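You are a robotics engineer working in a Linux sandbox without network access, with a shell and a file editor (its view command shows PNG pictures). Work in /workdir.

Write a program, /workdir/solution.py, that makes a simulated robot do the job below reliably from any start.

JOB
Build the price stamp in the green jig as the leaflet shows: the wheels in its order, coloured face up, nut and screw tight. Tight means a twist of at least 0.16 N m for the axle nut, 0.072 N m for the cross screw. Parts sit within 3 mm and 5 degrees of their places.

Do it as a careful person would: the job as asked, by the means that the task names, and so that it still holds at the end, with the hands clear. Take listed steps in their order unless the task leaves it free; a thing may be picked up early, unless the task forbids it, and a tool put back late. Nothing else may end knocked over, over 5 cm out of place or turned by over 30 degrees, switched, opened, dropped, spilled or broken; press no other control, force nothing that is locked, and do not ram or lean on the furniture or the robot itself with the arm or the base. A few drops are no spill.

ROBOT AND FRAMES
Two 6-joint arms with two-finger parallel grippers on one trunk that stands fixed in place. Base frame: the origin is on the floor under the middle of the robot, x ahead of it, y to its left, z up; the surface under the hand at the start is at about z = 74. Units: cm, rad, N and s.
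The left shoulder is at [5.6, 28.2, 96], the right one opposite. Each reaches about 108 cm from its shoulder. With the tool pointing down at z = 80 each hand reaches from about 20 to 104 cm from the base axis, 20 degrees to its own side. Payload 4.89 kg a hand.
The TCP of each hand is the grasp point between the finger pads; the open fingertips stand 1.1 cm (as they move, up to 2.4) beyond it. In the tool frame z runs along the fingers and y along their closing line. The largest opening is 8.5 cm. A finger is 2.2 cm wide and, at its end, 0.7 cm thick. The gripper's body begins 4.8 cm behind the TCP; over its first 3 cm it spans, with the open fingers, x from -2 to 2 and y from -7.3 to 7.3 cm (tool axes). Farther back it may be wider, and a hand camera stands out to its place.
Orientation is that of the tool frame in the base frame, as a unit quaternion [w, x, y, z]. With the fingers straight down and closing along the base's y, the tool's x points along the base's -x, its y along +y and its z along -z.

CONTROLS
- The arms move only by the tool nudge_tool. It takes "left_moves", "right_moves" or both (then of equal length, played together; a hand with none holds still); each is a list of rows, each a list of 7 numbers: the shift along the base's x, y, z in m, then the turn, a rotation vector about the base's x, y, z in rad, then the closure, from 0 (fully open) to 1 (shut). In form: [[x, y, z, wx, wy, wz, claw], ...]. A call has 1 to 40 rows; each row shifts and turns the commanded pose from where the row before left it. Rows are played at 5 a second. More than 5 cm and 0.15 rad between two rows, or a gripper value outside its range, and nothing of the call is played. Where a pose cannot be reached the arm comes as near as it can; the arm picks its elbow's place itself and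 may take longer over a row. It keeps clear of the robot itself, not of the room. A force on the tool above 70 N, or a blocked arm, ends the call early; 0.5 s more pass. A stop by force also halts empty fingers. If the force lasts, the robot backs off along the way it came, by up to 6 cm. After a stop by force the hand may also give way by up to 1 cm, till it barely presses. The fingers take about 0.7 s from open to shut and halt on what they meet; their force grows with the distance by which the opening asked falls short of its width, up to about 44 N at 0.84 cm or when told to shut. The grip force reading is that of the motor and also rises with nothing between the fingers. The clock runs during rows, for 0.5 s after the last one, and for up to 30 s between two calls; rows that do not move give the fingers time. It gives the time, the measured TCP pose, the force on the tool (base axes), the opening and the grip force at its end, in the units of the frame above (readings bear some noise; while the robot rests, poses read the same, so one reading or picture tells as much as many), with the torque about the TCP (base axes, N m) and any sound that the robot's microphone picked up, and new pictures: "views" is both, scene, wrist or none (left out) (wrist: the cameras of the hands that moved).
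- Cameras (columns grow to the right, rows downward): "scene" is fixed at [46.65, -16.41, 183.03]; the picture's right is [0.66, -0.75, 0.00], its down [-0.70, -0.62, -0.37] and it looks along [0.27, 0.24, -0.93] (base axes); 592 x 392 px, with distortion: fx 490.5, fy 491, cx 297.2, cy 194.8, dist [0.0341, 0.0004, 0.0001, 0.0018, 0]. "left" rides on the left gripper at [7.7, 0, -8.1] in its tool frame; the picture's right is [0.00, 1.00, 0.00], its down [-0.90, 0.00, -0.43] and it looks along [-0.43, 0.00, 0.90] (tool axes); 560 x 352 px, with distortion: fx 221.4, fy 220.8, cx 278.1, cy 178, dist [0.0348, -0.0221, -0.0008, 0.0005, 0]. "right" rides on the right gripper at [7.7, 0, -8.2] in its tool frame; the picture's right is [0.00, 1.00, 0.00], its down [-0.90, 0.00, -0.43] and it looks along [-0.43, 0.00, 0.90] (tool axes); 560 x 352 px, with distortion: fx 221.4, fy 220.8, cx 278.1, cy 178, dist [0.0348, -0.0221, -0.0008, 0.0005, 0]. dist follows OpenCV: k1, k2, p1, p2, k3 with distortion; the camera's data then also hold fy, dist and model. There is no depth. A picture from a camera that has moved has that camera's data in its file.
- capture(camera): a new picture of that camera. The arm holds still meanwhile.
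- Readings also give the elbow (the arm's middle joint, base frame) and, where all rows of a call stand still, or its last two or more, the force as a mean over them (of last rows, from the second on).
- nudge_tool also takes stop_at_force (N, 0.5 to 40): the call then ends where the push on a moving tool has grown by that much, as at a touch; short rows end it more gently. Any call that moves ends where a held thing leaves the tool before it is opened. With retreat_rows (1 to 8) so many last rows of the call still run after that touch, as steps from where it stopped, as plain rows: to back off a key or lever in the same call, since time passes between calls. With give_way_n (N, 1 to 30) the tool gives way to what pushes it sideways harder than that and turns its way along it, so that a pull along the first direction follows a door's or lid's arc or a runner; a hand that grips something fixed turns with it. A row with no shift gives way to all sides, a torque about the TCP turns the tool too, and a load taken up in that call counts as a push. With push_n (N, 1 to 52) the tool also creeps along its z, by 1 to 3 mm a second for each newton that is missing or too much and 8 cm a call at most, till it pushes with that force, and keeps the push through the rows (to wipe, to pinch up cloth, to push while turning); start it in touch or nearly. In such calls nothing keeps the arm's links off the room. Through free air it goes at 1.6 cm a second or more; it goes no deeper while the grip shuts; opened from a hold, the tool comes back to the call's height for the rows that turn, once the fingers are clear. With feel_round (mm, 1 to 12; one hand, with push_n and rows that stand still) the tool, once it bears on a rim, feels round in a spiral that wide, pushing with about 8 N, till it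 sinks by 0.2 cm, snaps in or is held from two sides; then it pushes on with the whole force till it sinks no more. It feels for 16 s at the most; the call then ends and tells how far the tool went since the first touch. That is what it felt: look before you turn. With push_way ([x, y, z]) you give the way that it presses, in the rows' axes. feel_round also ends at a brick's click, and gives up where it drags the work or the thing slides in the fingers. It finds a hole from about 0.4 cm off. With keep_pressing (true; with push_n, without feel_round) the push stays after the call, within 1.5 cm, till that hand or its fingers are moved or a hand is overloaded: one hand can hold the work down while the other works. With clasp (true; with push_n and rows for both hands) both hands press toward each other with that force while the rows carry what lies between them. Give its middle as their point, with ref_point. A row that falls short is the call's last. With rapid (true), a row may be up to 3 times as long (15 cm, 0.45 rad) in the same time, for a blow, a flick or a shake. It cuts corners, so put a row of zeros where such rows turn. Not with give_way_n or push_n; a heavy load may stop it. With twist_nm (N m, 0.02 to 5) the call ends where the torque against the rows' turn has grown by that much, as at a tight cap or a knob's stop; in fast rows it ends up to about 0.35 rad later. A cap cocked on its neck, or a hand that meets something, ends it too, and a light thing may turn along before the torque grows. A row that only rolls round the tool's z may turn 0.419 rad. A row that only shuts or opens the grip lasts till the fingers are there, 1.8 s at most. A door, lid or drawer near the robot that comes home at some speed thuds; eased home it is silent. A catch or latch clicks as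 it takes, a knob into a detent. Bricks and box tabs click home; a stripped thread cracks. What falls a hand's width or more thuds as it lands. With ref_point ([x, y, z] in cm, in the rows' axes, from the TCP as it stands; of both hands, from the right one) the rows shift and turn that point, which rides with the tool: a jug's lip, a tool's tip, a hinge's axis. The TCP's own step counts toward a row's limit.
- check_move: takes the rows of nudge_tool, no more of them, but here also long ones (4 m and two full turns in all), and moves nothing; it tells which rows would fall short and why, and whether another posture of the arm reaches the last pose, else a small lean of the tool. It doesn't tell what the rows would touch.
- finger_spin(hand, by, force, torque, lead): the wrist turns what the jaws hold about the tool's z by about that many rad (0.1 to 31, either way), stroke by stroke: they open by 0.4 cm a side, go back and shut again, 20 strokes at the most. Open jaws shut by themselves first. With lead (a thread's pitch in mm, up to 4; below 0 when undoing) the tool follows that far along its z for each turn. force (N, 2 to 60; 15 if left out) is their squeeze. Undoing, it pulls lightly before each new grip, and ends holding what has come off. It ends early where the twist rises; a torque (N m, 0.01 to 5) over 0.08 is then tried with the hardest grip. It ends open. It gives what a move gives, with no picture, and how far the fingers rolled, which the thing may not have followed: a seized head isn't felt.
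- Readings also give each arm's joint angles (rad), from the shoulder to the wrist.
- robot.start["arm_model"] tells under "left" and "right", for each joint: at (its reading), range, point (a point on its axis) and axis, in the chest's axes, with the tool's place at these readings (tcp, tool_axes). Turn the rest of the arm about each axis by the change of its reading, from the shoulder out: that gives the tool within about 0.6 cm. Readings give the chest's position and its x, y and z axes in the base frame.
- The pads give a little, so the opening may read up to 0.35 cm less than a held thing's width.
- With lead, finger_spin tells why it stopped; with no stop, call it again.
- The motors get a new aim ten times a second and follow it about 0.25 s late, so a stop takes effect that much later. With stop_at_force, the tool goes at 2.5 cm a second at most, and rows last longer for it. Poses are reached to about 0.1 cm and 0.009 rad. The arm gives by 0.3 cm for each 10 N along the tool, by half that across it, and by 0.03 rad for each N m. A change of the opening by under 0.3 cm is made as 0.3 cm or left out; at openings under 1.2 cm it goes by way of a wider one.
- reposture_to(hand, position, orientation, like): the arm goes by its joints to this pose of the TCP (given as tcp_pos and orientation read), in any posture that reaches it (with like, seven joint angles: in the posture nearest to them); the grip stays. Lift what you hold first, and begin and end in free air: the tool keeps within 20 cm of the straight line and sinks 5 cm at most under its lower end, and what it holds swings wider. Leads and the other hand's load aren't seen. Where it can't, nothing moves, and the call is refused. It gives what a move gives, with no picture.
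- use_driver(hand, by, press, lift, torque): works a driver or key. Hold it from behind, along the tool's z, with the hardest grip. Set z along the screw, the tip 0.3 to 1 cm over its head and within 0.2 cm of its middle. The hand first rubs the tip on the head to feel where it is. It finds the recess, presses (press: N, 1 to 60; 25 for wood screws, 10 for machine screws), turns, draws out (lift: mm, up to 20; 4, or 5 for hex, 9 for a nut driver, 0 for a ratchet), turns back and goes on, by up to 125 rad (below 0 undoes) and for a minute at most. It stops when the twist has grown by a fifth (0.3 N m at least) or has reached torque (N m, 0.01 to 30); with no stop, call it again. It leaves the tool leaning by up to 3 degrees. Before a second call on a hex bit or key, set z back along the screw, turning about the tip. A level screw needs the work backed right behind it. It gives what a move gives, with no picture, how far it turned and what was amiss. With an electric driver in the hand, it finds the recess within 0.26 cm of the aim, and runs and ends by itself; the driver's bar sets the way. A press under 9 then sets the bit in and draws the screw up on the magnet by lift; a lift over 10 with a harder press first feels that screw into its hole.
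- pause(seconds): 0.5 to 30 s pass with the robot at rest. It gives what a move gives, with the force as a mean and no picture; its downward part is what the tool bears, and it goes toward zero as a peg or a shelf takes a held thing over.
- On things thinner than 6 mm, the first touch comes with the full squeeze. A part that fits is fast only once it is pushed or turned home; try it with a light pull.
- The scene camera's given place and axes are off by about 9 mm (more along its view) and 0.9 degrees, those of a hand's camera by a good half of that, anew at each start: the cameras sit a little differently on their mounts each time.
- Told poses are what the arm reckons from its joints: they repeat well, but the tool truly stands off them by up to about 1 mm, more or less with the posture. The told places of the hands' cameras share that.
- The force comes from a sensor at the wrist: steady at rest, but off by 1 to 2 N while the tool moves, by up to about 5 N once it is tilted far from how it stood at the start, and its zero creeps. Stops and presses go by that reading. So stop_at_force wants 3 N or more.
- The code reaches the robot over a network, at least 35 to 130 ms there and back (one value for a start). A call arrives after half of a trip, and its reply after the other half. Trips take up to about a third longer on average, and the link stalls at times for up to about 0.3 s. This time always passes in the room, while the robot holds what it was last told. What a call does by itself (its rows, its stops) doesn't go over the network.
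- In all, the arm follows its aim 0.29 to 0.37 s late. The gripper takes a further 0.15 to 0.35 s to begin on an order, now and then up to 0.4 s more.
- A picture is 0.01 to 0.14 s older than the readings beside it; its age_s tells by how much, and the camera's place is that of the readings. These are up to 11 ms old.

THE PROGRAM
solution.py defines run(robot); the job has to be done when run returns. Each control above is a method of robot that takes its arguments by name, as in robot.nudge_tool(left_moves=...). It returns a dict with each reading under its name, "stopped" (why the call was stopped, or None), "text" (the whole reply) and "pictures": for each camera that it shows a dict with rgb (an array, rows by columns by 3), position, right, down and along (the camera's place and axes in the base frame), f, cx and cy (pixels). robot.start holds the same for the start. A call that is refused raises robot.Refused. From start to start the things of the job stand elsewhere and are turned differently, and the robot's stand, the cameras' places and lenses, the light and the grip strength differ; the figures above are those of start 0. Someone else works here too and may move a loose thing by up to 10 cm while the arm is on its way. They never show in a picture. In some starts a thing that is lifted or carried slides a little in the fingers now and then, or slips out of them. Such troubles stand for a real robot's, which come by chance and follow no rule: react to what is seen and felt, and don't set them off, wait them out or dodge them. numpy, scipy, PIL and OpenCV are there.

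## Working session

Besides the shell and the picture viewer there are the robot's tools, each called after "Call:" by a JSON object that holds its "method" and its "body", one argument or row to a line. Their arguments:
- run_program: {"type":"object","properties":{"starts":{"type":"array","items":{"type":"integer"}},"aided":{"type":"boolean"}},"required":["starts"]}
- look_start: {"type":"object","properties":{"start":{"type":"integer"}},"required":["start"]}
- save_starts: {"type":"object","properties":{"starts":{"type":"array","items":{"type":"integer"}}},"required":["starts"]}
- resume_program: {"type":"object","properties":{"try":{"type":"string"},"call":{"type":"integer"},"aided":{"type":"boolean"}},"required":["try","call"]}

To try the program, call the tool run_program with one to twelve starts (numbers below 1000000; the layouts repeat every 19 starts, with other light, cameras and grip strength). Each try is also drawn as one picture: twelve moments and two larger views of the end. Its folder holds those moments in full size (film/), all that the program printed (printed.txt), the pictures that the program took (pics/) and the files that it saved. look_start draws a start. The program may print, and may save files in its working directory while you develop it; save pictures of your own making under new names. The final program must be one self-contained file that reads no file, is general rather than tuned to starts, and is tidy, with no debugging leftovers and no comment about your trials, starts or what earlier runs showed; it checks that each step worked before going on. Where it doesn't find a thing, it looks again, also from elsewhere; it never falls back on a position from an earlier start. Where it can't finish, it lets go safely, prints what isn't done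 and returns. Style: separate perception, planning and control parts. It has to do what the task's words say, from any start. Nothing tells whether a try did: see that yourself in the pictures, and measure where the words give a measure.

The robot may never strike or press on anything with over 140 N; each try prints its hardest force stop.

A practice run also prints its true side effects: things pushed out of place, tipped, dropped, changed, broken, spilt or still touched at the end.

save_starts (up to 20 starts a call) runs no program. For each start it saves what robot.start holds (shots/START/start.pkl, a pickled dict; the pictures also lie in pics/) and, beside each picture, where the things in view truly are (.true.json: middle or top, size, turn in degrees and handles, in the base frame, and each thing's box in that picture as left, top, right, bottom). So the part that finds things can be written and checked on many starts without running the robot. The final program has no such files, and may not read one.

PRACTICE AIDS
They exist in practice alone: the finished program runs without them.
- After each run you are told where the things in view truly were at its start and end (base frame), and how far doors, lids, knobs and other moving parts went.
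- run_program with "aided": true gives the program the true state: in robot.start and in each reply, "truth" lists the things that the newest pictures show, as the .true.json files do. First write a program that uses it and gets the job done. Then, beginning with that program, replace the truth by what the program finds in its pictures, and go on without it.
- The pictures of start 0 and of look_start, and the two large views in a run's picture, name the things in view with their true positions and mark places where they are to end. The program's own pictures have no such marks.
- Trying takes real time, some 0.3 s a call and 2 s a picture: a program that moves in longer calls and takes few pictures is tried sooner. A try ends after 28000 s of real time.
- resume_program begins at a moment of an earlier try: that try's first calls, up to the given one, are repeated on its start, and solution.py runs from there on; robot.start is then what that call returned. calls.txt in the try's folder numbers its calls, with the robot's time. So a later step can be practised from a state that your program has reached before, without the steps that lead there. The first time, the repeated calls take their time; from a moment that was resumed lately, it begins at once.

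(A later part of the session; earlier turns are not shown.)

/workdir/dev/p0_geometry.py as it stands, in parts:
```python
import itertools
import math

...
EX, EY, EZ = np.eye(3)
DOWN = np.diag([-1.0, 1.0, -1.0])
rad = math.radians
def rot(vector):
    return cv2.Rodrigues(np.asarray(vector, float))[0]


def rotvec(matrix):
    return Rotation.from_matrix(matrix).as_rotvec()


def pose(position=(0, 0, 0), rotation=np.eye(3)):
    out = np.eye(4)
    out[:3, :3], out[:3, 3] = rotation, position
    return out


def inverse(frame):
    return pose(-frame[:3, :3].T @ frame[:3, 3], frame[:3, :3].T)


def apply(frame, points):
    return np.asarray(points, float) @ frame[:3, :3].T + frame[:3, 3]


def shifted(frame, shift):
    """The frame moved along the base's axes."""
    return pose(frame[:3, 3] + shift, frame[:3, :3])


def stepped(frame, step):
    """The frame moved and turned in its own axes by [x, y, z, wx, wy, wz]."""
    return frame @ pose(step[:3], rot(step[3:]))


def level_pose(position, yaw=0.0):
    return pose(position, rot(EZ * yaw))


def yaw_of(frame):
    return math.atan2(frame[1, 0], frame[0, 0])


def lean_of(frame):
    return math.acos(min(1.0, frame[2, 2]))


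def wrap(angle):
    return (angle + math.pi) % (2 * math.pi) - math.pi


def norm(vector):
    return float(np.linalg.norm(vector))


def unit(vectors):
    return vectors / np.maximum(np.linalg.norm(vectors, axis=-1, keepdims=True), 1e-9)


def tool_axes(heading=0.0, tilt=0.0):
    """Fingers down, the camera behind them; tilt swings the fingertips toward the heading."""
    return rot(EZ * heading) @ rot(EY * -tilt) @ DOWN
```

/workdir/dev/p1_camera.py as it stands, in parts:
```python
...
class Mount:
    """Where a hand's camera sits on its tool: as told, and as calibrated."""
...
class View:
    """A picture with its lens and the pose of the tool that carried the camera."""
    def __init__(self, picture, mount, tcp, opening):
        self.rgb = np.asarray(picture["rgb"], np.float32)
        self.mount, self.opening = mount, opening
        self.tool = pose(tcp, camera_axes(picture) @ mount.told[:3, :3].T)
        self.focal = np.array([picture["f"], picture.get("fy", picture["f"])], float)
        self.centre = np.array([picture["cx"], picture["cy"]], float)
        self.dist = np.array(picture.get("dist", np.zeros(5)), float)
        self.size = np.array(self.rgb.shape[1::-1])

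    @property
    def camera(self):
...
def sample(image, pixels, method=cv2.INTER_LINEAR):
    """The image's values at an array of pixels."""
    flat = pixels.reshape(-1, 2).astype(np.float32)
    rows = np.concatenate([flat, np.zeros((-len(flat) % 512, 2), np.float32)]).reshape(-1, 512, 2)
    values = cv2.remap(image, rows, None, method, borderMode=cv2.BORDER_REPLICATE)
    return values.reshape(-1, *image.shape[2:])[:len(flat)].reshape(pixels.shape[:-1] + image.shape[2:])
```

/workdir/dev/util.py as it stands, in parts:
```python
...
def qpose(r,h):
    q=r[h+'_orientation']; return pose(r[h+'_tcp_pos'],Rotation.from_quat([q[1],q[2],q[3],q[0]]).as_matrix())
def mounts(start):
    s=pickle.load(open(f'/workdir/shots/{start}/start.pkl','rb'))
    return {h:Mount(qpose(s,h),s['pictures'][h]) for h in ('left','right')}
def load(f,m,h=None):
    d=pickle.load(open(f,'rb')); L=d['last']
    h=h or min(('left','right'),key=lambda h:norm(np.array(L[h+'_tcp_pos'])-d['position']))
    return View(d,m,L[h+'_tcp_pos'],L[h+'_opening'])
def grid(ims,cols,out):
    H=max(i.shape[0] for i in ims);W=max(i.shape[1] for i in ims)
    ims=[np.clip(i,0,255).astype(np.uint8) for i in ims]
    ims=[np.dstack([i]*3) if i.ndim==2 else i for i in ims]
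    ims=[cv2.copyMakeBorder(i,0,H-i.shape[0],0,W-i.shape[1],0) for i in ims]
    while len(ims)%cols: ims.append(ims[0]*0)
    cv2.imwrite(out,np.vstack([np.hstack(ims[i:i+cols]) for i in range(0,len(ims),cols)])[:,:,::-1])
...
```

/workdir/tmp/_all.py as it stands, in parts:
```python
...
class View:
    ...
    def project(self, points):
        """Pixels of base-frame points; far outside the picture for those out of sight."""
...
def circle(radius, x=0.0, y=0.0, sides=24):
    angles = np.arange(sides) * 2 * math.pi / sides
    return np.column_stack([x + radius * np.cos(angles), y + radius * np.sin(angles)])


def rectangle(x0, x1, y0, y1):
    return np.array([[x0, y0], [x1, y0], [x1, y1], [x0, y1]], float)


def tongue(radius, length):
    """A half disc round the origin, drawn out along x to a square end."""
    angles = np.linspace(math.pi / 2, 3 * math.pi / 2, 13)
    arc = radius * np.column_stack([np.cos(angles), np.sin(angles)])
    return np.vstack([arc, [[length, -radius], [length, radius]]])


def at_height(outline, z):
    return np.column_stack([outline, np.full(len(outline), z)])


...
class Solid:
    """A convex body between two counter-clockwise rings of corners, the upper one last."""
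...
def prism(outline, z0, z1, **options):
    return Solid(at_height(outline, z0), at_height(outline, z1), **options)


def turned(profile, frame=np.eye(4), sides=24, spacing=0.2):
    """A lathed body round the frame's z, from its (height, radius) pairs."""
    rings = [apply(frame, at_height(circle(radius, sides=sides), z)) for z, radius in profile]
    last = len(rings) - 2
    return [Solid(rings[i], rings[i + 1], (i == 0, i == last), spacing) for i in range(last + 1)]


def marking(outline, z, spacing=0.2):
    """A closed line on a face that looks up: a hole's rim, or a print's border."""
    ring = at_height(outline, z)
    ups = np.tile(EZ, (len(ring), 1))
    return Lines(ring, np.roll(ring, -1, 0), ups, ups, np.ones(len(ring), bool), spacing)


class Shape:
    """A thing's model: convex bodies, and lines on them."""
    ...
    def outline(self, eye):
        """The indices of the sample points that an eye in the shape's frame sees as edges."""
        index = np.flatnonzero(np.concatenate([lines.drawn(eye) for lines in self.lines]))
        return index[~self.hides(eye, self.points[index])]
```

View /workdir/tmp/a.png

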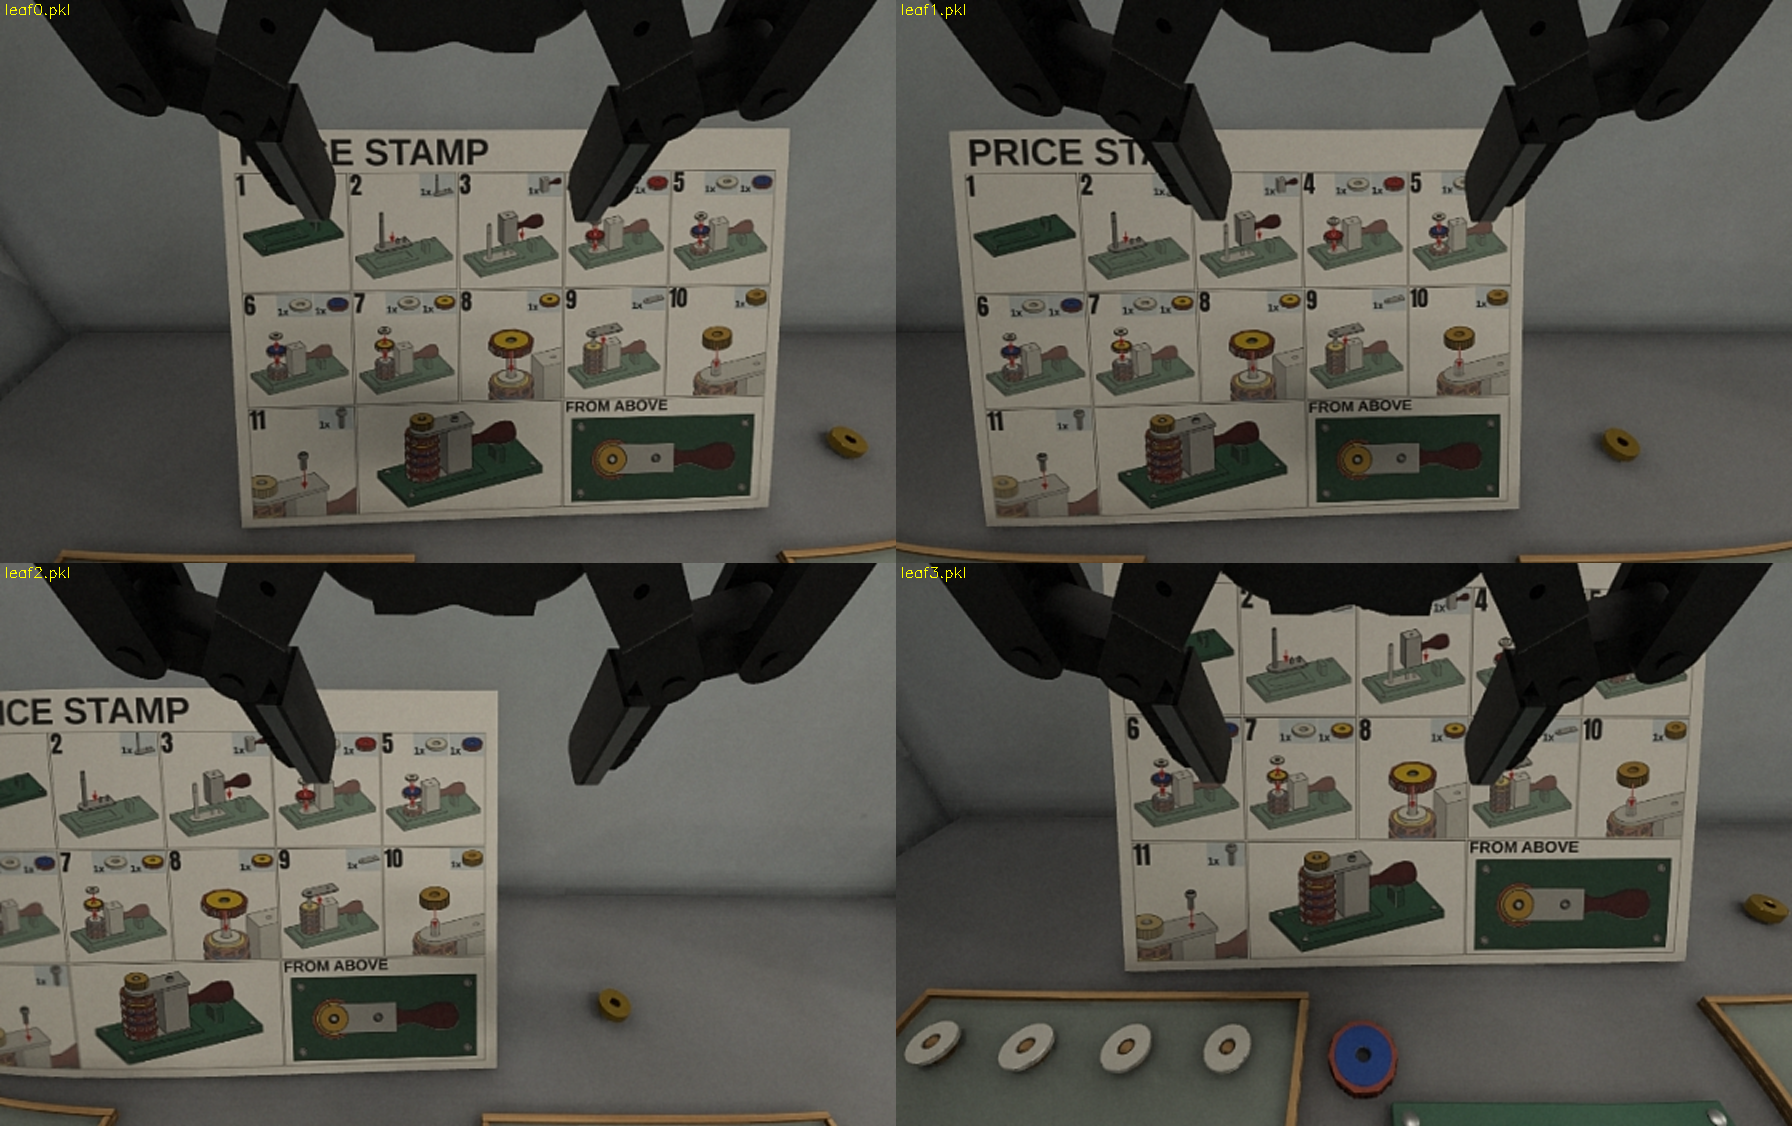

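View /workdir/tmp/b.png

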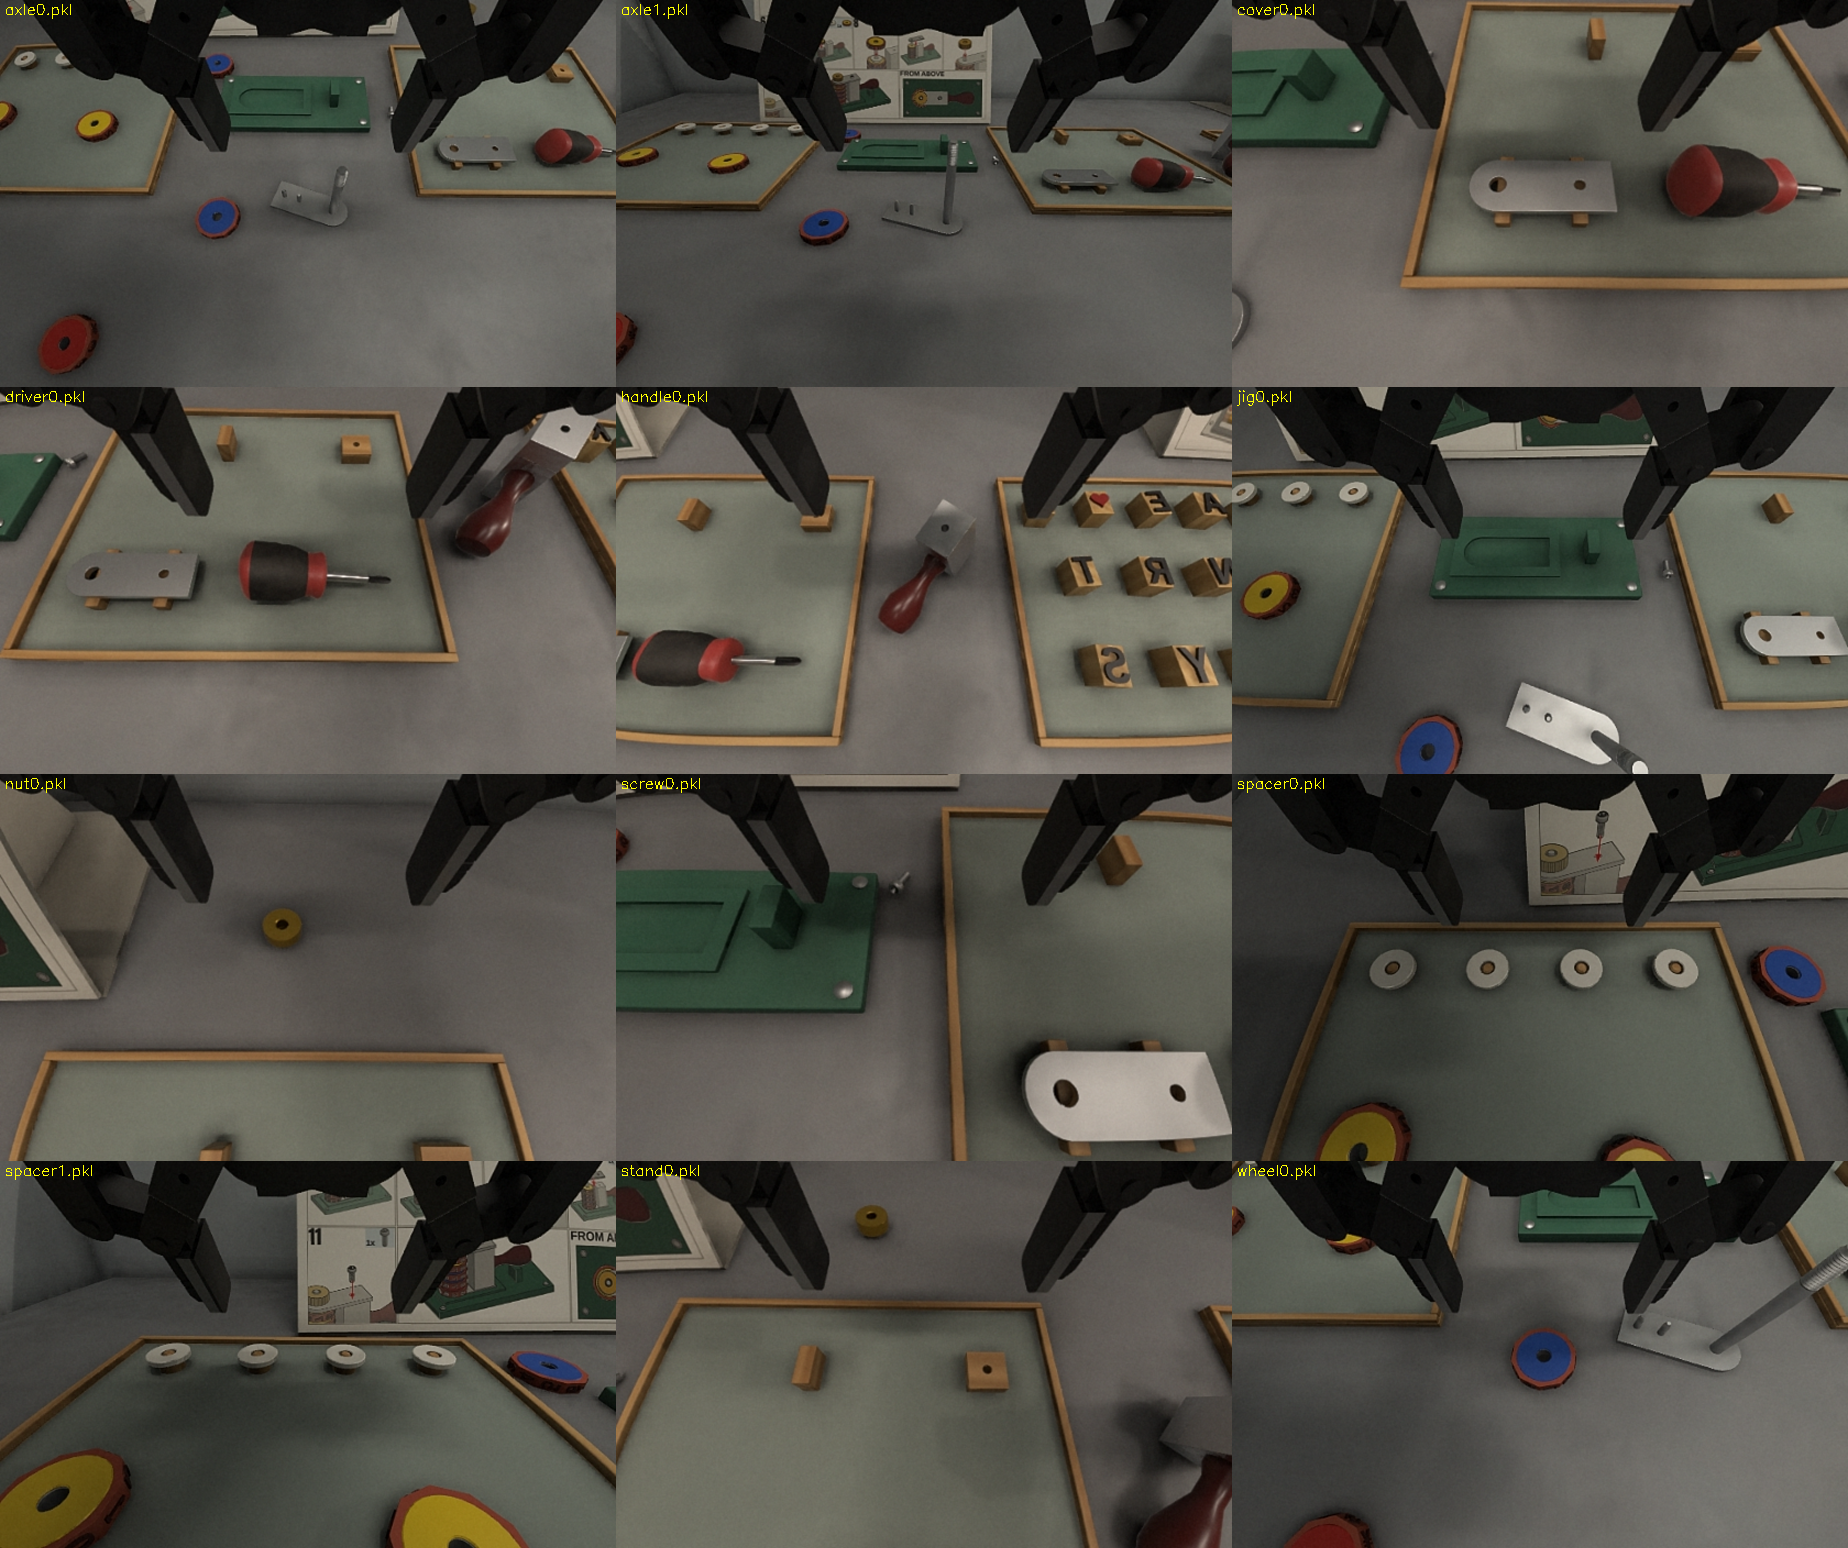

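```bash
cd /workdir; cat > dev/p3_models.py <<'EOF'
# ======================================================================================
# Perception: the things' models. Origins lie at the bottom, on the axis of the axle where
# a part has one, and x runs from the axle toward the handle.
# ======================================================================================

TABLE = 74.0
TRAY_FLOOR = 0.5
JIG_TOP = 0.9
PLATE = 0.3
AXLE = 8.5
BLOCK_X, BLOCK = 4.3, 6.15
WHEEL, SPACER, COVER, NUT = 0.85, 0.38, 0.35, 1.4
SCREW, SCREW_HEAD = 1.8, 0.4
ALONG_X = np.array([[0.0, 1, 0], [0, 0, 1], [1, 0, 0]]).T
KNOB = [(1.6, 0.9), (2.4, 0.68), (3.4, 0.56), (4.6, 0.93), (5.8, 1.36), (6.8, 1.35), (7.6, 1.11), (7.9, 0.6)]

JIG_SHAPE = Shape(
    [prism(rectangle(-4, 14, -4.2, 4.2), 0, JIG_TOP), prism(rectangle(9.35, 10.27, -1.18, 1.18), JIG_TOP, 2.95)],
    [marking(rectangle(-2.45, 7.06, -2.45, 2.45), 1.18), marking(tongue(1.595, 6.2), 1.18)]
    + [marking(circle(0.39, x, y, 12), 0.93) for x in (-3.17, 13.24) for y in (-3.32, 3.32)])
AXLE_SHAPE = Shape(
    [prism(tongue(1.5, 6.1), 0, PLATE), *turned([(PLATE, 0.4), (AXLE - 0.2, 0.4), (AXLE, 0.3)])]
    + [prism(circle(0.25, x, 0, 12), PLATE, 1.2) for x in (3.5, 5.1)])
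BLOCK_SHAPE = Shape(
    [prism(rectangle(-1.6, 1.6, -1.3, 1.3), 0, BLOCK), *turned(KNOB, pose((0, 0, 3.08), ALONG_X))],
    [marking(circle(0.24, sides=12), BLOCK)])
WHEEL_SHAPE = Shape([prism(circle(2.06, sides=10) @ rot(EZ * math.pi / 2)[:2, :2], 0, WHEEL)],
                    [marking(circle(1.73), WHEEL), marking(circle(0.46), WHEEL)])
SPACER_SHAPE = Shape([prism(circle(1.3, sides=36), 0, SPACER)], [marking(circle(0.45), SPACER)])
COVER_SHAPE = Shape([prism(tongue(1.5, 6.1), 0, COVER)],
                    [marking(circle(0.44), COVER), marking(circle(0.29, BLOCK_X, 0, 16), COVER)])
NUT_SHAPE = Shape([prism(circle(1.4, sides=36), 0, NUT)], [marking(circle(0.4), NUT)])
SCREW_SHAPE = Shape([prism(circle(0.25), 0, SCREW - SCREW_HEAD, spacing=0.08),
                     prism(circle(0.45), SCREW - SCREW_HEAD, SCREW, spacing=0.08)])


def fingertip(opening):
    """How far the fingertips stand beyond the TCP; the fingers swing on links."""
    return math.sqrt(5.75 ** 2 - (opening / 2 - 0.57) ** 2) - 3.33


@functools.lru_cache(maxsize=256)
def hand_shape(opening):
    """The pads, links and palm in the tool frame."""
    half, tip = opening / 2, fingertip(opening)
    solids = [prism(rectangle(-3.1, 3.1, -3.8, 3.8), -14, -6.4)]
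    for side in (-1, 1):
        def ring(width, inner, outer, z):
            return at_height(rectangle(-width, width, *sorted((side * inner, side * outer))), z)
        solids += [Solid(ring(1.1, half, half + 0.75, tip - 3.75), ring(1.1, half, half + 0.7, tip)),
                   Solid(ring(1.35, half, half + 2.0, tip - 4.0), ring(0.7, half + 0.5, half + 0.8, tip - 1.0)),
                   Solid(ring(1.95, 0.7, 7.0, -8.0), ring(1.95, half + 0.1, half + 3.1, tip - 3.8))]
    return Shape(solids)


EOF
sed -i 's/^import itertools/import functools\nimport itertools/' dev/p0_geometry.py
cat > tmp/t9.py <<'EOF'
exec(open('/workdir/dev/util.py').read())
m=mounts(0); M=pickle.load(open('tmp/m6.pkl','rb'))
ims=[]
import os
for k in (0,2,4,6,8,10):
    f=f'runs/004_start0/cl{k}.pkl'
    d=pickle.load(open(f,'rb')); L=d['last']
    h=min(('left','right'),key=lambda h:norm(np.array(L[h+'_tcp_pos'])-d['position']))
    m[h].true=M[(0,h,'tcp')]
    v=load(f,m[h],h)
    sh=hand_shape(round(v.opening,2))
    eye=apply(inverse(v.tool),v.eye)
    uv=v.project(apply(v.tool,sh.points[sh.outline(eye)]))
    im=cv2.resize(np.clip((v.rgb/255)**.55*300,0,255).astype(np.uint8),None,fx=2,fy=2,interpolation=cv2.INTER_CUBIC)
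    for p in uv*2+.5: cv2.circle(im,tuple(np.round(p).astype(int).tolist()),1,(255,0,255),-1)
    ims.append(im[330:,110:1010][::-1,::-1]); print(h,v.opening)
grid(ims,2,'tmp/a.png')
EOF
python3 tmp/t9.py
```

```text
right 8.51
right 6.84
right 5.13
right 3.46
right 1.75
right 0.0
```

View /workdir/tmp/a.png

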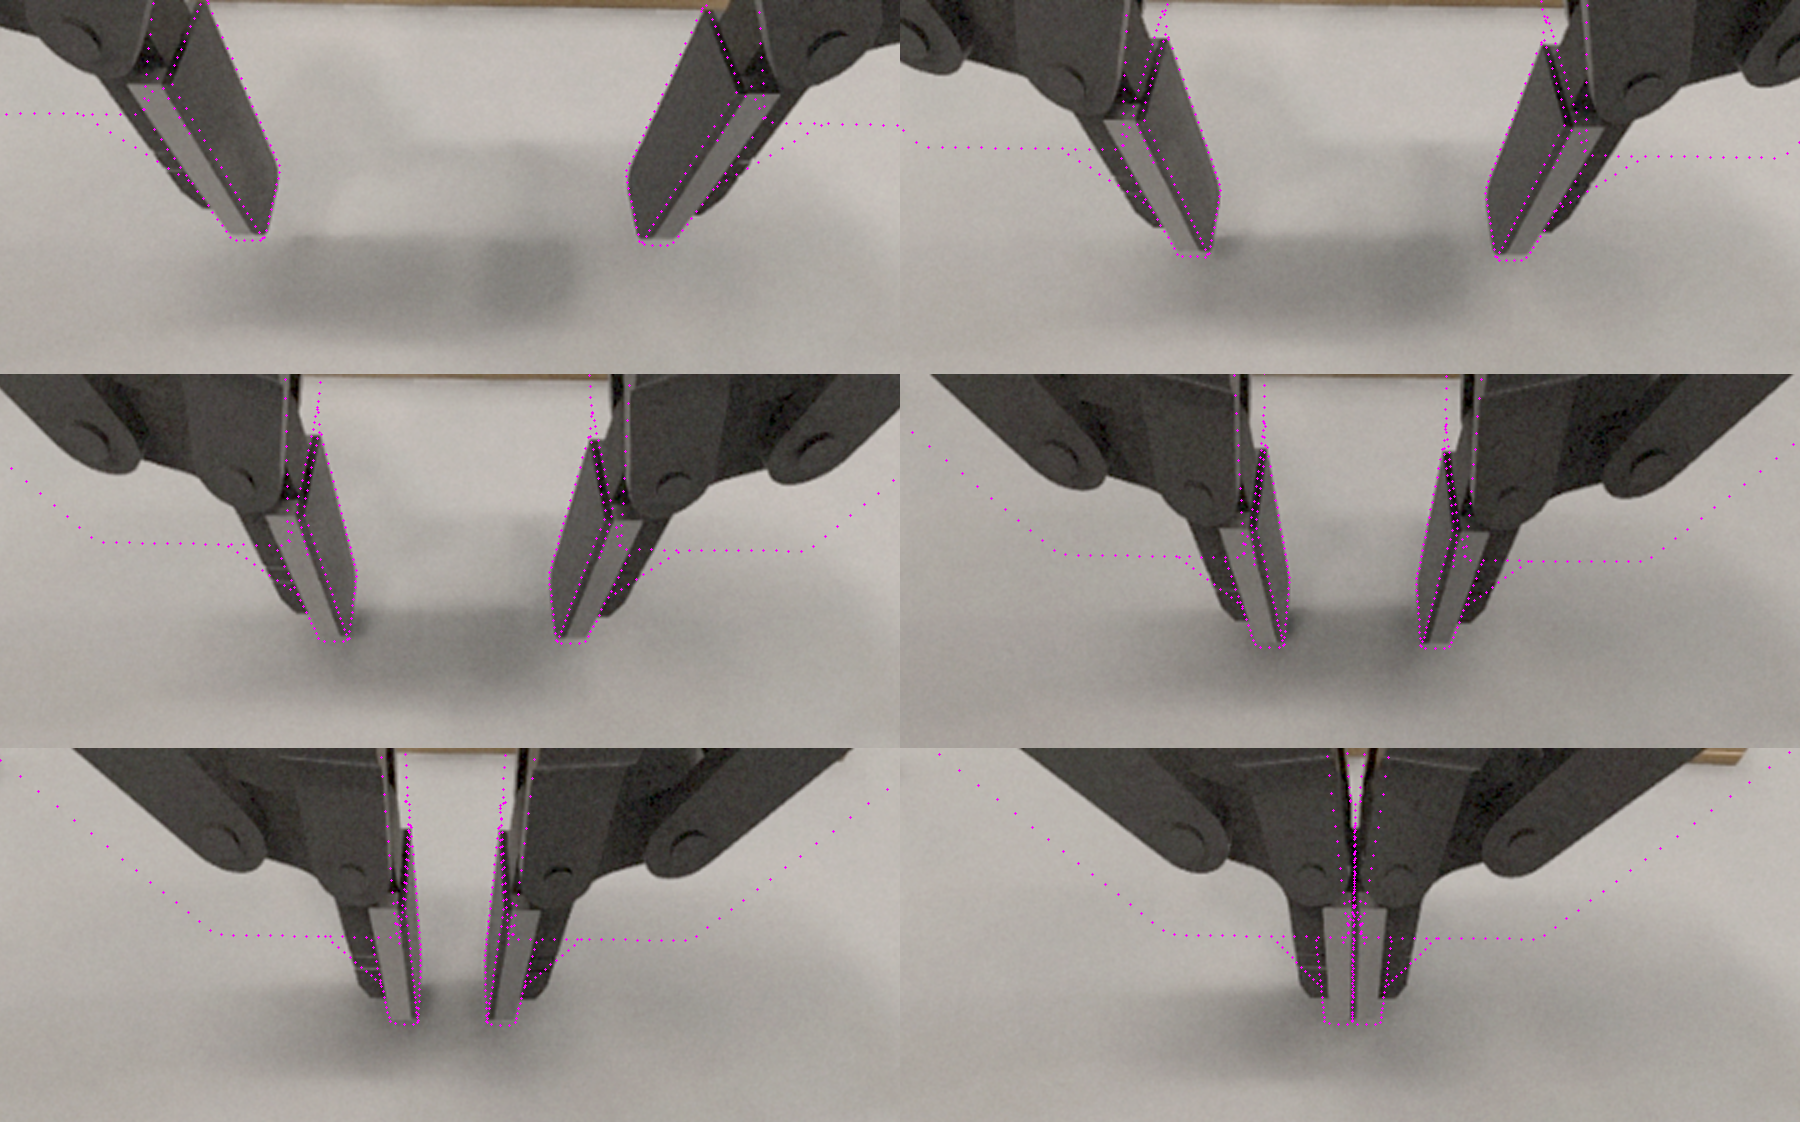

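```bash
cd /workdir; python3 - <<'EOF'
s=open('dev/p3_models.py').read()
s=s.replace("""Solid(ring(1.35, half, half + 2.0, tip - 4.0), ring(0.7, half + 0.5, half + 0.8, tip - 1.0)),
                   Solid(ring(1.95, 0.7, 7.0, -8.0), ring(1.95, half + 0.1, half + 3.1, tip - 3.8))]""",
"""Solid(ring(0.75, half + 0.5, half + 1.6, tip - 4.4), ring(0.75, half + 0.5, half + 1.2, tip - 0.5)),
                   Solid(ring(1.95, 0.7, 7.0, -8.0), ring(1.95, half + 0.1, half + 3.0, tip - 4.4))]""")
open('dev/p3_models.py','w').write(s)
EOF
cat > dev/p4_fitting.py <<'EOF'
# ======================================================================================
# Perception: fitting models to the edges in pictures
# ======================================================================================

@dataclass
class Body:
    """A shape at a pose: in the base frame, or in the tool frame while it is held."""
    shape: Shape
    frame: np.ndarray
    support: float = 0.0

    def hides(self, eye, points, margin):
        back = inverse(self.frame)
        return self.shape.hides(apply(back, eye), apply(back, points), margin)


def in_sight(view, points, blockers=()):
    """Which points lie in the picture, with neither the fingers nor a blocker before them."""
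    pixels = view.project(points)
    seen = np.all((pixels > 4) & (pixels < view.size - 5), 1)
    for body in (Body(hand_shape(round(view.opening, 1)), view.tool), *blockers):
        seen[seen] = ~body.hides(view.eye, points[seen], 0.06)
    return seen


def seen_outline(view, shape, frame, blockers=()):
    """The outline's points and tangents that the view shows, in the shape's frame."""
    index = shape.outline(apply(inverse(frame), view.eye))
    index = index[in_sight(view, apply(frame, shape.points[index]), blockers)]
    return shape.points[index], shape.tangents[index]


def pixel_tangents(view, points, tangents):
    pixels = view.project(points)
    return pixels, unit(view.project(points + 0.02 * tangents) - pixels)


def edge_field(rgb, blur, floor=3.0):
    """Per pixel, a vector at twice the edge's angle, near unit length on clear edges."""
    gx, gy = (cv2.Sobel(rgb, cv2.CV_32F, *order, scale=0.125) for order in ((1, 0), (0, 1)))
    xx, yy, xy = (cv2.GaussianBlur(np.sum(product, 2), (0, 0), blur) for product in (gx * gx, gy * gy, gx * gy))
    return np.dstack([yy - xx, -2 * xy]) / (xx + yy + floor ** 2)[..., None]


def doubled(directions):
    x, y = directions[..., 0], directions[..., 1]
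    return np.stack([x * x - y * y, 2 * x * y], -1)


def shift_scores(view, shape, frame, shifts, blockers=(), blur=0.8):
    """How well the outline lies on edges for each shift of the frame, from -1 to 1."""
    points, tangents = seen_outline(view, shape, frame, blockers)
    if len(points) < 8:
        return np.zeros(len(shifts))
    stride = 1 + len(points) // 150
    points, tangents = apply(frame, points[::stride]), tangents[::stride] @ frame[:3, :3].T
    directions = doubled(pixel_tangents(view, points, tangents)[1])
    if blur not in view.fields:
        view.fields[blur] = edge_field(view.rgb, blur)
    found = sample(view.fields[blur], view.project(points + shifts[:, None]))
    return np.sum(found * directions, 2).mean(1)


def shift_grid(reach, step, heights=(0.0,)):
    ticks = np.arange(-round(reach / step), round(reach / step) + 1) * step
    return np.array([(x, y, z) for x in ticks for y in ticks for z in heights])


def best_guesses(views, shape, frames, shifts, count=1, blockers=(), blur=0.8):
    """The best shift of each frame; the best few of these."""
    ranked = []
    for frame in frames:
        scores = sum(shift_scores(view, shape, frame, shifts, blockers, blur) for view in views)
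        ranked.append((scores.max(), shifted(frame, shifts[scores.argmax()])))
    return [frame for _, frame in sorted(ranked, key=lambda entry: -entry[0])[:count]]


def nearest_edges(view, points, tangents, reach):
    """For each outline point: the edge pixel next to it, the outline's normal, and a weight."""
    pixels, along = pixel_tangents(view, points, tangents)
    across = along[:, ::-1] * (-1, 1)
    offsets = np.arange(-reach - 1, reach + 1.01, 0.25)
    comb = pixels[:, None] + offsets[:, None] * across[:, None]
    profile = sum(sample(view.rgb, comb + k * along[:, None], cv2.INTER_CUBIC) for k in (-1, 0, 1)) / 3
    slope = np.linalg.norm(profile[:, 4:] - profile[:, :-4], axis=2)
    before, middle, after, offsets = slope[:, :-2], slope[:, 1:-1], slope[:, 2:], offsets[3:-3]
    merit = ((middle >= before) & (middle > after)) * np.minimum(middle, 25) * np.exp(-1.4 * (offsets / reach) ** 2)
    best = merit.argmax(1)
    a, b, c, merit = (values[np.arange(len(points)), best] for values in (before, middle, after, merit))
    offset = offsets[best] + 0.25 * np.clip(0.5 * (a - c) / np.minimum(a - 2 * b + c, -1e-6), -1, 1)
    return pixels + across * offset[:, None], across, np.where(merit > 0, np.clip((b - 3) / 10, 0, 1), 0)


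def offset_between(frame, other):
    """The step that takes the frame to the other."""
    relative = inverse(frame) @ other
    return np.concatenate([relative[:3, 3], rotvec(relative[:3, :3])])


def robust_step(jacobian, misses, weights, scale, spread, strayed):
    """A least-squares step that plays down outliers and is tied to a prior."""
    prior = (0.5 / np.maximum(spread, 1e-5)) ** 2
    step = np.zeros(len(prior))
    for _ in range(4):
        trust = weights / (1 + ((misses - jacobian @ step) / scale) ** 2)
        step = np.linalg.solve(jacobian.T @ (jacobian * trust[:, None]) + np.diag(prior),
                               jacobian.T @ (trust * misses) - prior * strayed)
    return step


def pose_jacobian(view, frame, points, across):
    """How the points' pixels move across the outline with each of the frame's six steps."""
    pixels = view.project(apply(frame, points))
    moved = view.project(np.array([apply(stepped(frame, step), points) for step in np.eye(6) * 1e-4]))
    return np.sum((moved - pixels) * across, 2).T / 1e-4


def fit(views, shape, frame, spread, held=False, blockers=(), prior=None, reaches=(3, 2, 2, 1.5, 1.5, 1.5)):
    """Pulls the shape onto the edges near it; spread bounds each of its frame's six steps."""
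    prior = frame if prior is None else prior
    for reach in reaches:
        rows = []
        for view in views:
            place = view.tool @ frame if held else frame
            points, tangents = seen_outline(view, shape, place, blockers)
            if len(points) >= 8:
                edges, across, weights = nearest_edges(view, apply(place, points), tangents @ place[:3, :3].T, reach)
                misses = np.sum((edges - view.project(apply(place, points))) * across, 1)
                rows.append((pose_jacobian(view, place, points, across), misses, weights))
        if not rows:
            return Body(shape, frame)
        jacobian, misses, weights = (np.concatenate(column) for column in zip(*rows))
        step = robust_step(jacobian, misses, weights, reach / 4, np.array(spread), offset_between(prior, frame))
        frame = stepped(frame, step)
    return Body(shape, frame, float(np.mean(np.minimum(2 * weights, 1) * (np.abs(misses) < 0.7))))


EOF
sed -i 's/^import math$/import math\nfrom dataclasses import dataclass/' dev/p0_geometry.py
python3 - <<'EOF'
s=open('/workdir/dev/p1_camera.py').read()
s=s.replace("        self.size = np.array(self.rgb.shape[1::-1])\n","        self.size = np.array(self.rgb.shape[1::-1])\n        self.fields = {}\n")
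open('/workdir/dev/p1_camera.py','w').write(s)
EOF
cat > dev/p6_kinematics.py <<'EOF'
# ======================================================================================
# Planning: kinematics
# ======================================================================================

ROLL_LIMIT = rad(170)


def split_axes(axes):
    """A tool's heading, and the rotation vector that then swings it away from straight down."""
    normal = np.cross(-EZ, axes[:, 2])
    swing = unit(normal) * math.atan2(norm(normal), -axes[2, 2])
    return yaw_of(rot(-swing) @ axes @ DOWN), swing


class Linkage:
    """An arm's lengths, taken from the robot's model, and its elbow-up inverse kinematics."""

    def __init__(self, model, chest):
        points = apply(chest, model["point"])
        axes = np.array(model["axis"]) @ chest[:3, :3].T
        across = axes[1]
        self.base = points[0]
        self.upper, self.fore = (norm(np.cross(points[b] - points[a], across)) for a, b in ((1, 3), (3, 4)))
        self.offset = (points[5] - self.base) @ across
        self.wrist = abs((points[6] - points[5]) @ axes[5])
        self.hand = abs((apply(chest, model["tcp"]) - points[5]) @ axes[6])

    def bearing(self, tool):
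        """The direction in which the arm points when the tool is there."""
        x, y, _ = tool[:3, 3] - self.hand * tool[:3, 2] - self.base
        return math.atan2(y, x) - math.asin(np.clip(self.offset / math.hypot(x, y), -1, 1))

    def roll(self, tool):
        return wrap(split_axes(tool[:3, :3])[0] - self.bearing(tool))

    def posture(self, tool):
        """The reach to spare, and the links as spheres (centres, radii); None out of reach."""
        ahead, across = rot(EZ * self.bearing(tool))[:, :2].T
        centre = tool[:3, 3] - self.hand * tool[:3, 2]
        pivot = unit(np.cross(tool[:3, 2], across))
        knuckle = centre - self.wrist * pivot - self.offset * across
        span = norm(knuckle - self.base)
        spare = self.upper + self.fore - span
        if spare < 0.6 or span < 18 or abs(tool[:3, 2] @ across) > 0.93 or -tool[:3, 0] @ pivot < math.cos(ROLL_LIMIT):
            return None
        lift = math.atan2(knuckle[2] - self.base[2], (knuckle - self.base) @ ahead) + math.acos(
            (span ** 2 + self.upper ** 2 - self.fore ** 2) / (2 * span * self.upper))
        elbow = self.base + self.upper * (ahead * math.cos(lift) + EZ * math.sin(lift))
        side = unit(self.offset * across)
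        links = [(elbow, elbow + 18 * side, 6.5), (elbow, knuckle, 5.0), (knuckle - 2 * side, knuckle + 13 * side, 4.5),
                 (centre - (self.wrist + 2) * pivot, centre, 4.5),
                 (centre - 2 * tool[:3, 2], tool[:3, 3] - 12 * tool[:3, 2], 4.5)]
        centres = np.vstack([np.linspace(start, end, 6) for start, end, _ in links])
        return spare, centres, np.repeat([radius for _, _, radius in links], 6)

    def between(self, start, goal, stride=4.0, turn=0.12):
        """Poses on the straight way to the goal, with the wrist rolling within its range."""
        ends = [split_axes(frame[:3, :3]) for frame in (start, goal)]
        first, last = (self.bearing(frame) + self.roll(frame) for frame in (start, goal))
        angle = abs(last - first) + norm(ends[1][1] - ends[0][1])
        count = max(1, math.ceil(norm(goal[:3, 3] - start[:3, 3]) / stride), math.ceil(angle / turn))
        return [pose(start[:3, 3] + share * (goal[:3, 3] - start[:3, 3]),
                     rot(ends[0][1] + share * (ends[1][1] - ends[0][1])) @ tool_axes(first + share * (last - first)))
                for share in np.arange(1, count + 1) / count]


EOF
cat > dev/p8_arm.py <<'EOF'
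# ======================================================================================
# Control: one arm
# ======================================================================================

FULL_OPENING = 8.51


class Setback(Exception):
    """A step did not work out."""


class Arm:
    def __init__(self, robot, hand):
        self.robot, self.hand, self.reply = robot, hand, robot.start
        chest = pose(robot.start["chest position"], np.transpose(robot.start["chest axes"]))
        self.linkage = Linkage(robot.start["arm_model"][hand], chest)
        self.mount = Mount(self.tool, robot.start["pictures"][hand])
        self.closure = 0.0

    def reading(self, name):
        return np.array(self.reply[f"{self.hand}_{name}"], float)

    @property
    def tool(self):
        w, x, y, z = self.reading("orientation")
        return pose(self.reading("tcp_pos"), Rotation.from_quat([x, y, z, w]).as_matrix())

    @property
    def opening(self):
        return float(self.reading("opening"))

    def play(self, steps, **options):
        """Plays steps of [shift in cm, turn]; tells why they were stopped, if they were."""
        rows = [[*(float(v) / 100 for v in step[:3]), *map(float, step[3:]), self.closure] for step in steps]
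        for first in range(0, len(rows), 40):
            self.reply = self.robot.nudge_tool(**{f"{self.hand}_moves": rows[first:first + 40]}, **options)
            if self.reply["stopped"]:
                break
        return self.reply["stopped"]

    def move(self, *goals, stride=4.0, turn=0.12, **options):
        """Goes straight from goal to goal; tells why it was stopped, if it was."""
        way = [self.tool]
        for goal in goals:
            way += self.linkage.between(way[-1], goal, stride, turn)
        steps = [[*(b[:3, 3] - a[:3, 3]), *rotvec(b[:3, :3] @ a[:3, :3].T)] for a, b in zip(way, way[1:])]
        return self.play(steps + [np.zeros(6)], **options)

    def settle(self, goal, tolerance=0.025):
        """Goes to the goal and works off the error that the joints' friction leaves."""
        for _ in range(4):
            self.move(goal)
            if norm((self.tool - goal)[:2, 3]) < tolerance:
                break

    def grip(self, opening):
        self.closure = float(np.clip(1 - opening / FULL_OPENING, 0, 1))
        self.play(np.zeros((3, 6)))

    def look(self):
        picture = self.robot.capture(camera=self.hand)["pictures"][self.hand]
        return View(picture, self.mount, self.reading("tcp_pos"), self.opening)


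EOF
cat > dev/mk.sh <<'EOF'
#!/bin/bash
# mk.sh tail.py : parts + an experiment -> solution.py
cd /workdir; cat dev/p[0-9]*_*.py "$@" > solution.py; python3 -c "import ast;ast.parse(open('/workdir/solution.py').read())"
EOF
chmod +x dev/mk.sh
cat >> dev/util.py <<'EOF'
def overlay(v,bodies,size=440,held=False,pad=10,gain=1.0,half=None):
    uvs=[]
    for b in bodies:
        F=v.tool@b.frame if held else b.frame
        p,_=seen_outline(v,b.shape,F); uvs.append(v.project(apply(F,p)))
    uv=np.vstack(uvs)
    if len(uv)==0: uv=v.project(apply(F,b.shape.corners))
    c=(uv.min(0)+uv.max(0))/2; h=half or (uv.max(0)-uv.min(0)).max()/2+pad; k=size/2/h
    im=cv2.warpAffine(v.rgb*gain,np.array([[k,0,size/2-k*c[0]],[0,k,size/2-k*c[1]]]),(size,size),flags=cv2.INTER_CUBIC)
    im=np.clip(im,0,255).astype(np.uint8)
    for p in (uv-c)*k+size/2: cv2.circle(im,tuple(np.round(p).astype(int).tolist()),1,(255,0,255),-1)
    return np.ascontiguousarray(im[::-1,::-1])
def show(F): return '%s yaw %.2f lean %.2f'%(F[:3,3],np.degrees(yaw_of(F)),np.degrees(lean_of(F)))
EOF
cat > tmp/t10.py <<'EOF'
exec(open('/workdir/dev/util.py').read())
s=pickle.load(open('shots/0/start.pkl','rb'))
M=pickle.load(open('tmp/m6.pkl','rb'))
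for h in ('left','right'):
    L=Linkage(s['arm_model'][h],pose(s['chest position'],np.transpose(s['chest axes'])))
    print(vars(L)); T=qpose(s,h); print(L.bearing(T),L.roll(T),L.posture(T)[0],L.posture(T)[1][[0,5,11,12,18,23]])
    print(repr(M[(0,h,'tcp')].round(5).tolist()))
m=mounts(0); m['left'].true=M[(0,'left','tcp')]
vs=[load(f'runs/005_start0/lj{k}.pkl',m['left'],'left') for k in range(0,19,3)]
import time; t=time.time()
F=best_guesses(vs[:1],JIG_SHAPE,[level_pose((79,8,74),rad(a)) for a in (-94,-90,-86)],shift_grid(1.5,.2))[0]
print(show(F),time.time()-t)
b=fit(vs,JIG_SHAPE,F,[1,1,1,0,0,.1]); print(show(b.frame),b.support,time.time()-t)
EOF
python3 tmp/t10.py
```

```text
{'base': array([ 6.02, 41.99, 95.99]), 'upper': 42.49782862750744, 'fore': 39.20486464421462, 'offset': np.float64(-13.403882000000003), 'wrist': np.float64(9.990928000000002), 'hand': np.float64(24.203000000000003)}
-0.02805994291533187 0.02805994291533187 32.83220780666234 [[  9.984  41.879 138.302]
 [  9.479  23.886 138.302]
 [ 46.319  40.859 123.613]
 [ 46.375  42.858 123.613]
 [ 43.944  27.516 123.613]
 [ 55.93   27.18  123.613]]
[[0.00359, -0.90157, -0.43263, 8.01782], [0.99999, 0.00498, -0.00207, 0.07007], [0.00402, -0.43261, 0.90157, -9.25659], [0.0, 0.0, 0.0, 1.0]]
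{'base': array([  6.02, -42.01,  95.99]), 'upper': 42.500441898602936, 'fore': 39.195392392413886, 'offset': np.float64(13.396097999999997), 'wrist': np.float64(9.996715999999992), 'hand': np.float64(24.206622000000007)}
0.13702160872247862 -0.13702160872247848 20.277832224641564 [[ 23.471 -39.604 134.668]
 [ 21.012 -21.772 134.668]
 [ 60.587 -34.486 123.157]
 [ 60.86  -36.467 123.157]
 [ 56.776 -21.489 123.157]
 [ 68.66  -19.85  123.157]]
[[0.00469, -0.90526, -0.42483, 7.51662], [0.99993, 0.00884, -0.0078, 0.06646], [0.01082, -0.42476, 0.90524, -7.03225], [0.0, 0.0, 0.0, 1.0]]
[79.8  8.4 74. ] yaw -90.00 lean 0.00 0.05333304405212402
[79.822  8.505 74.043] yaw -90.01 lean 0.00 0.8953940868377686 0.35365962982177734
```

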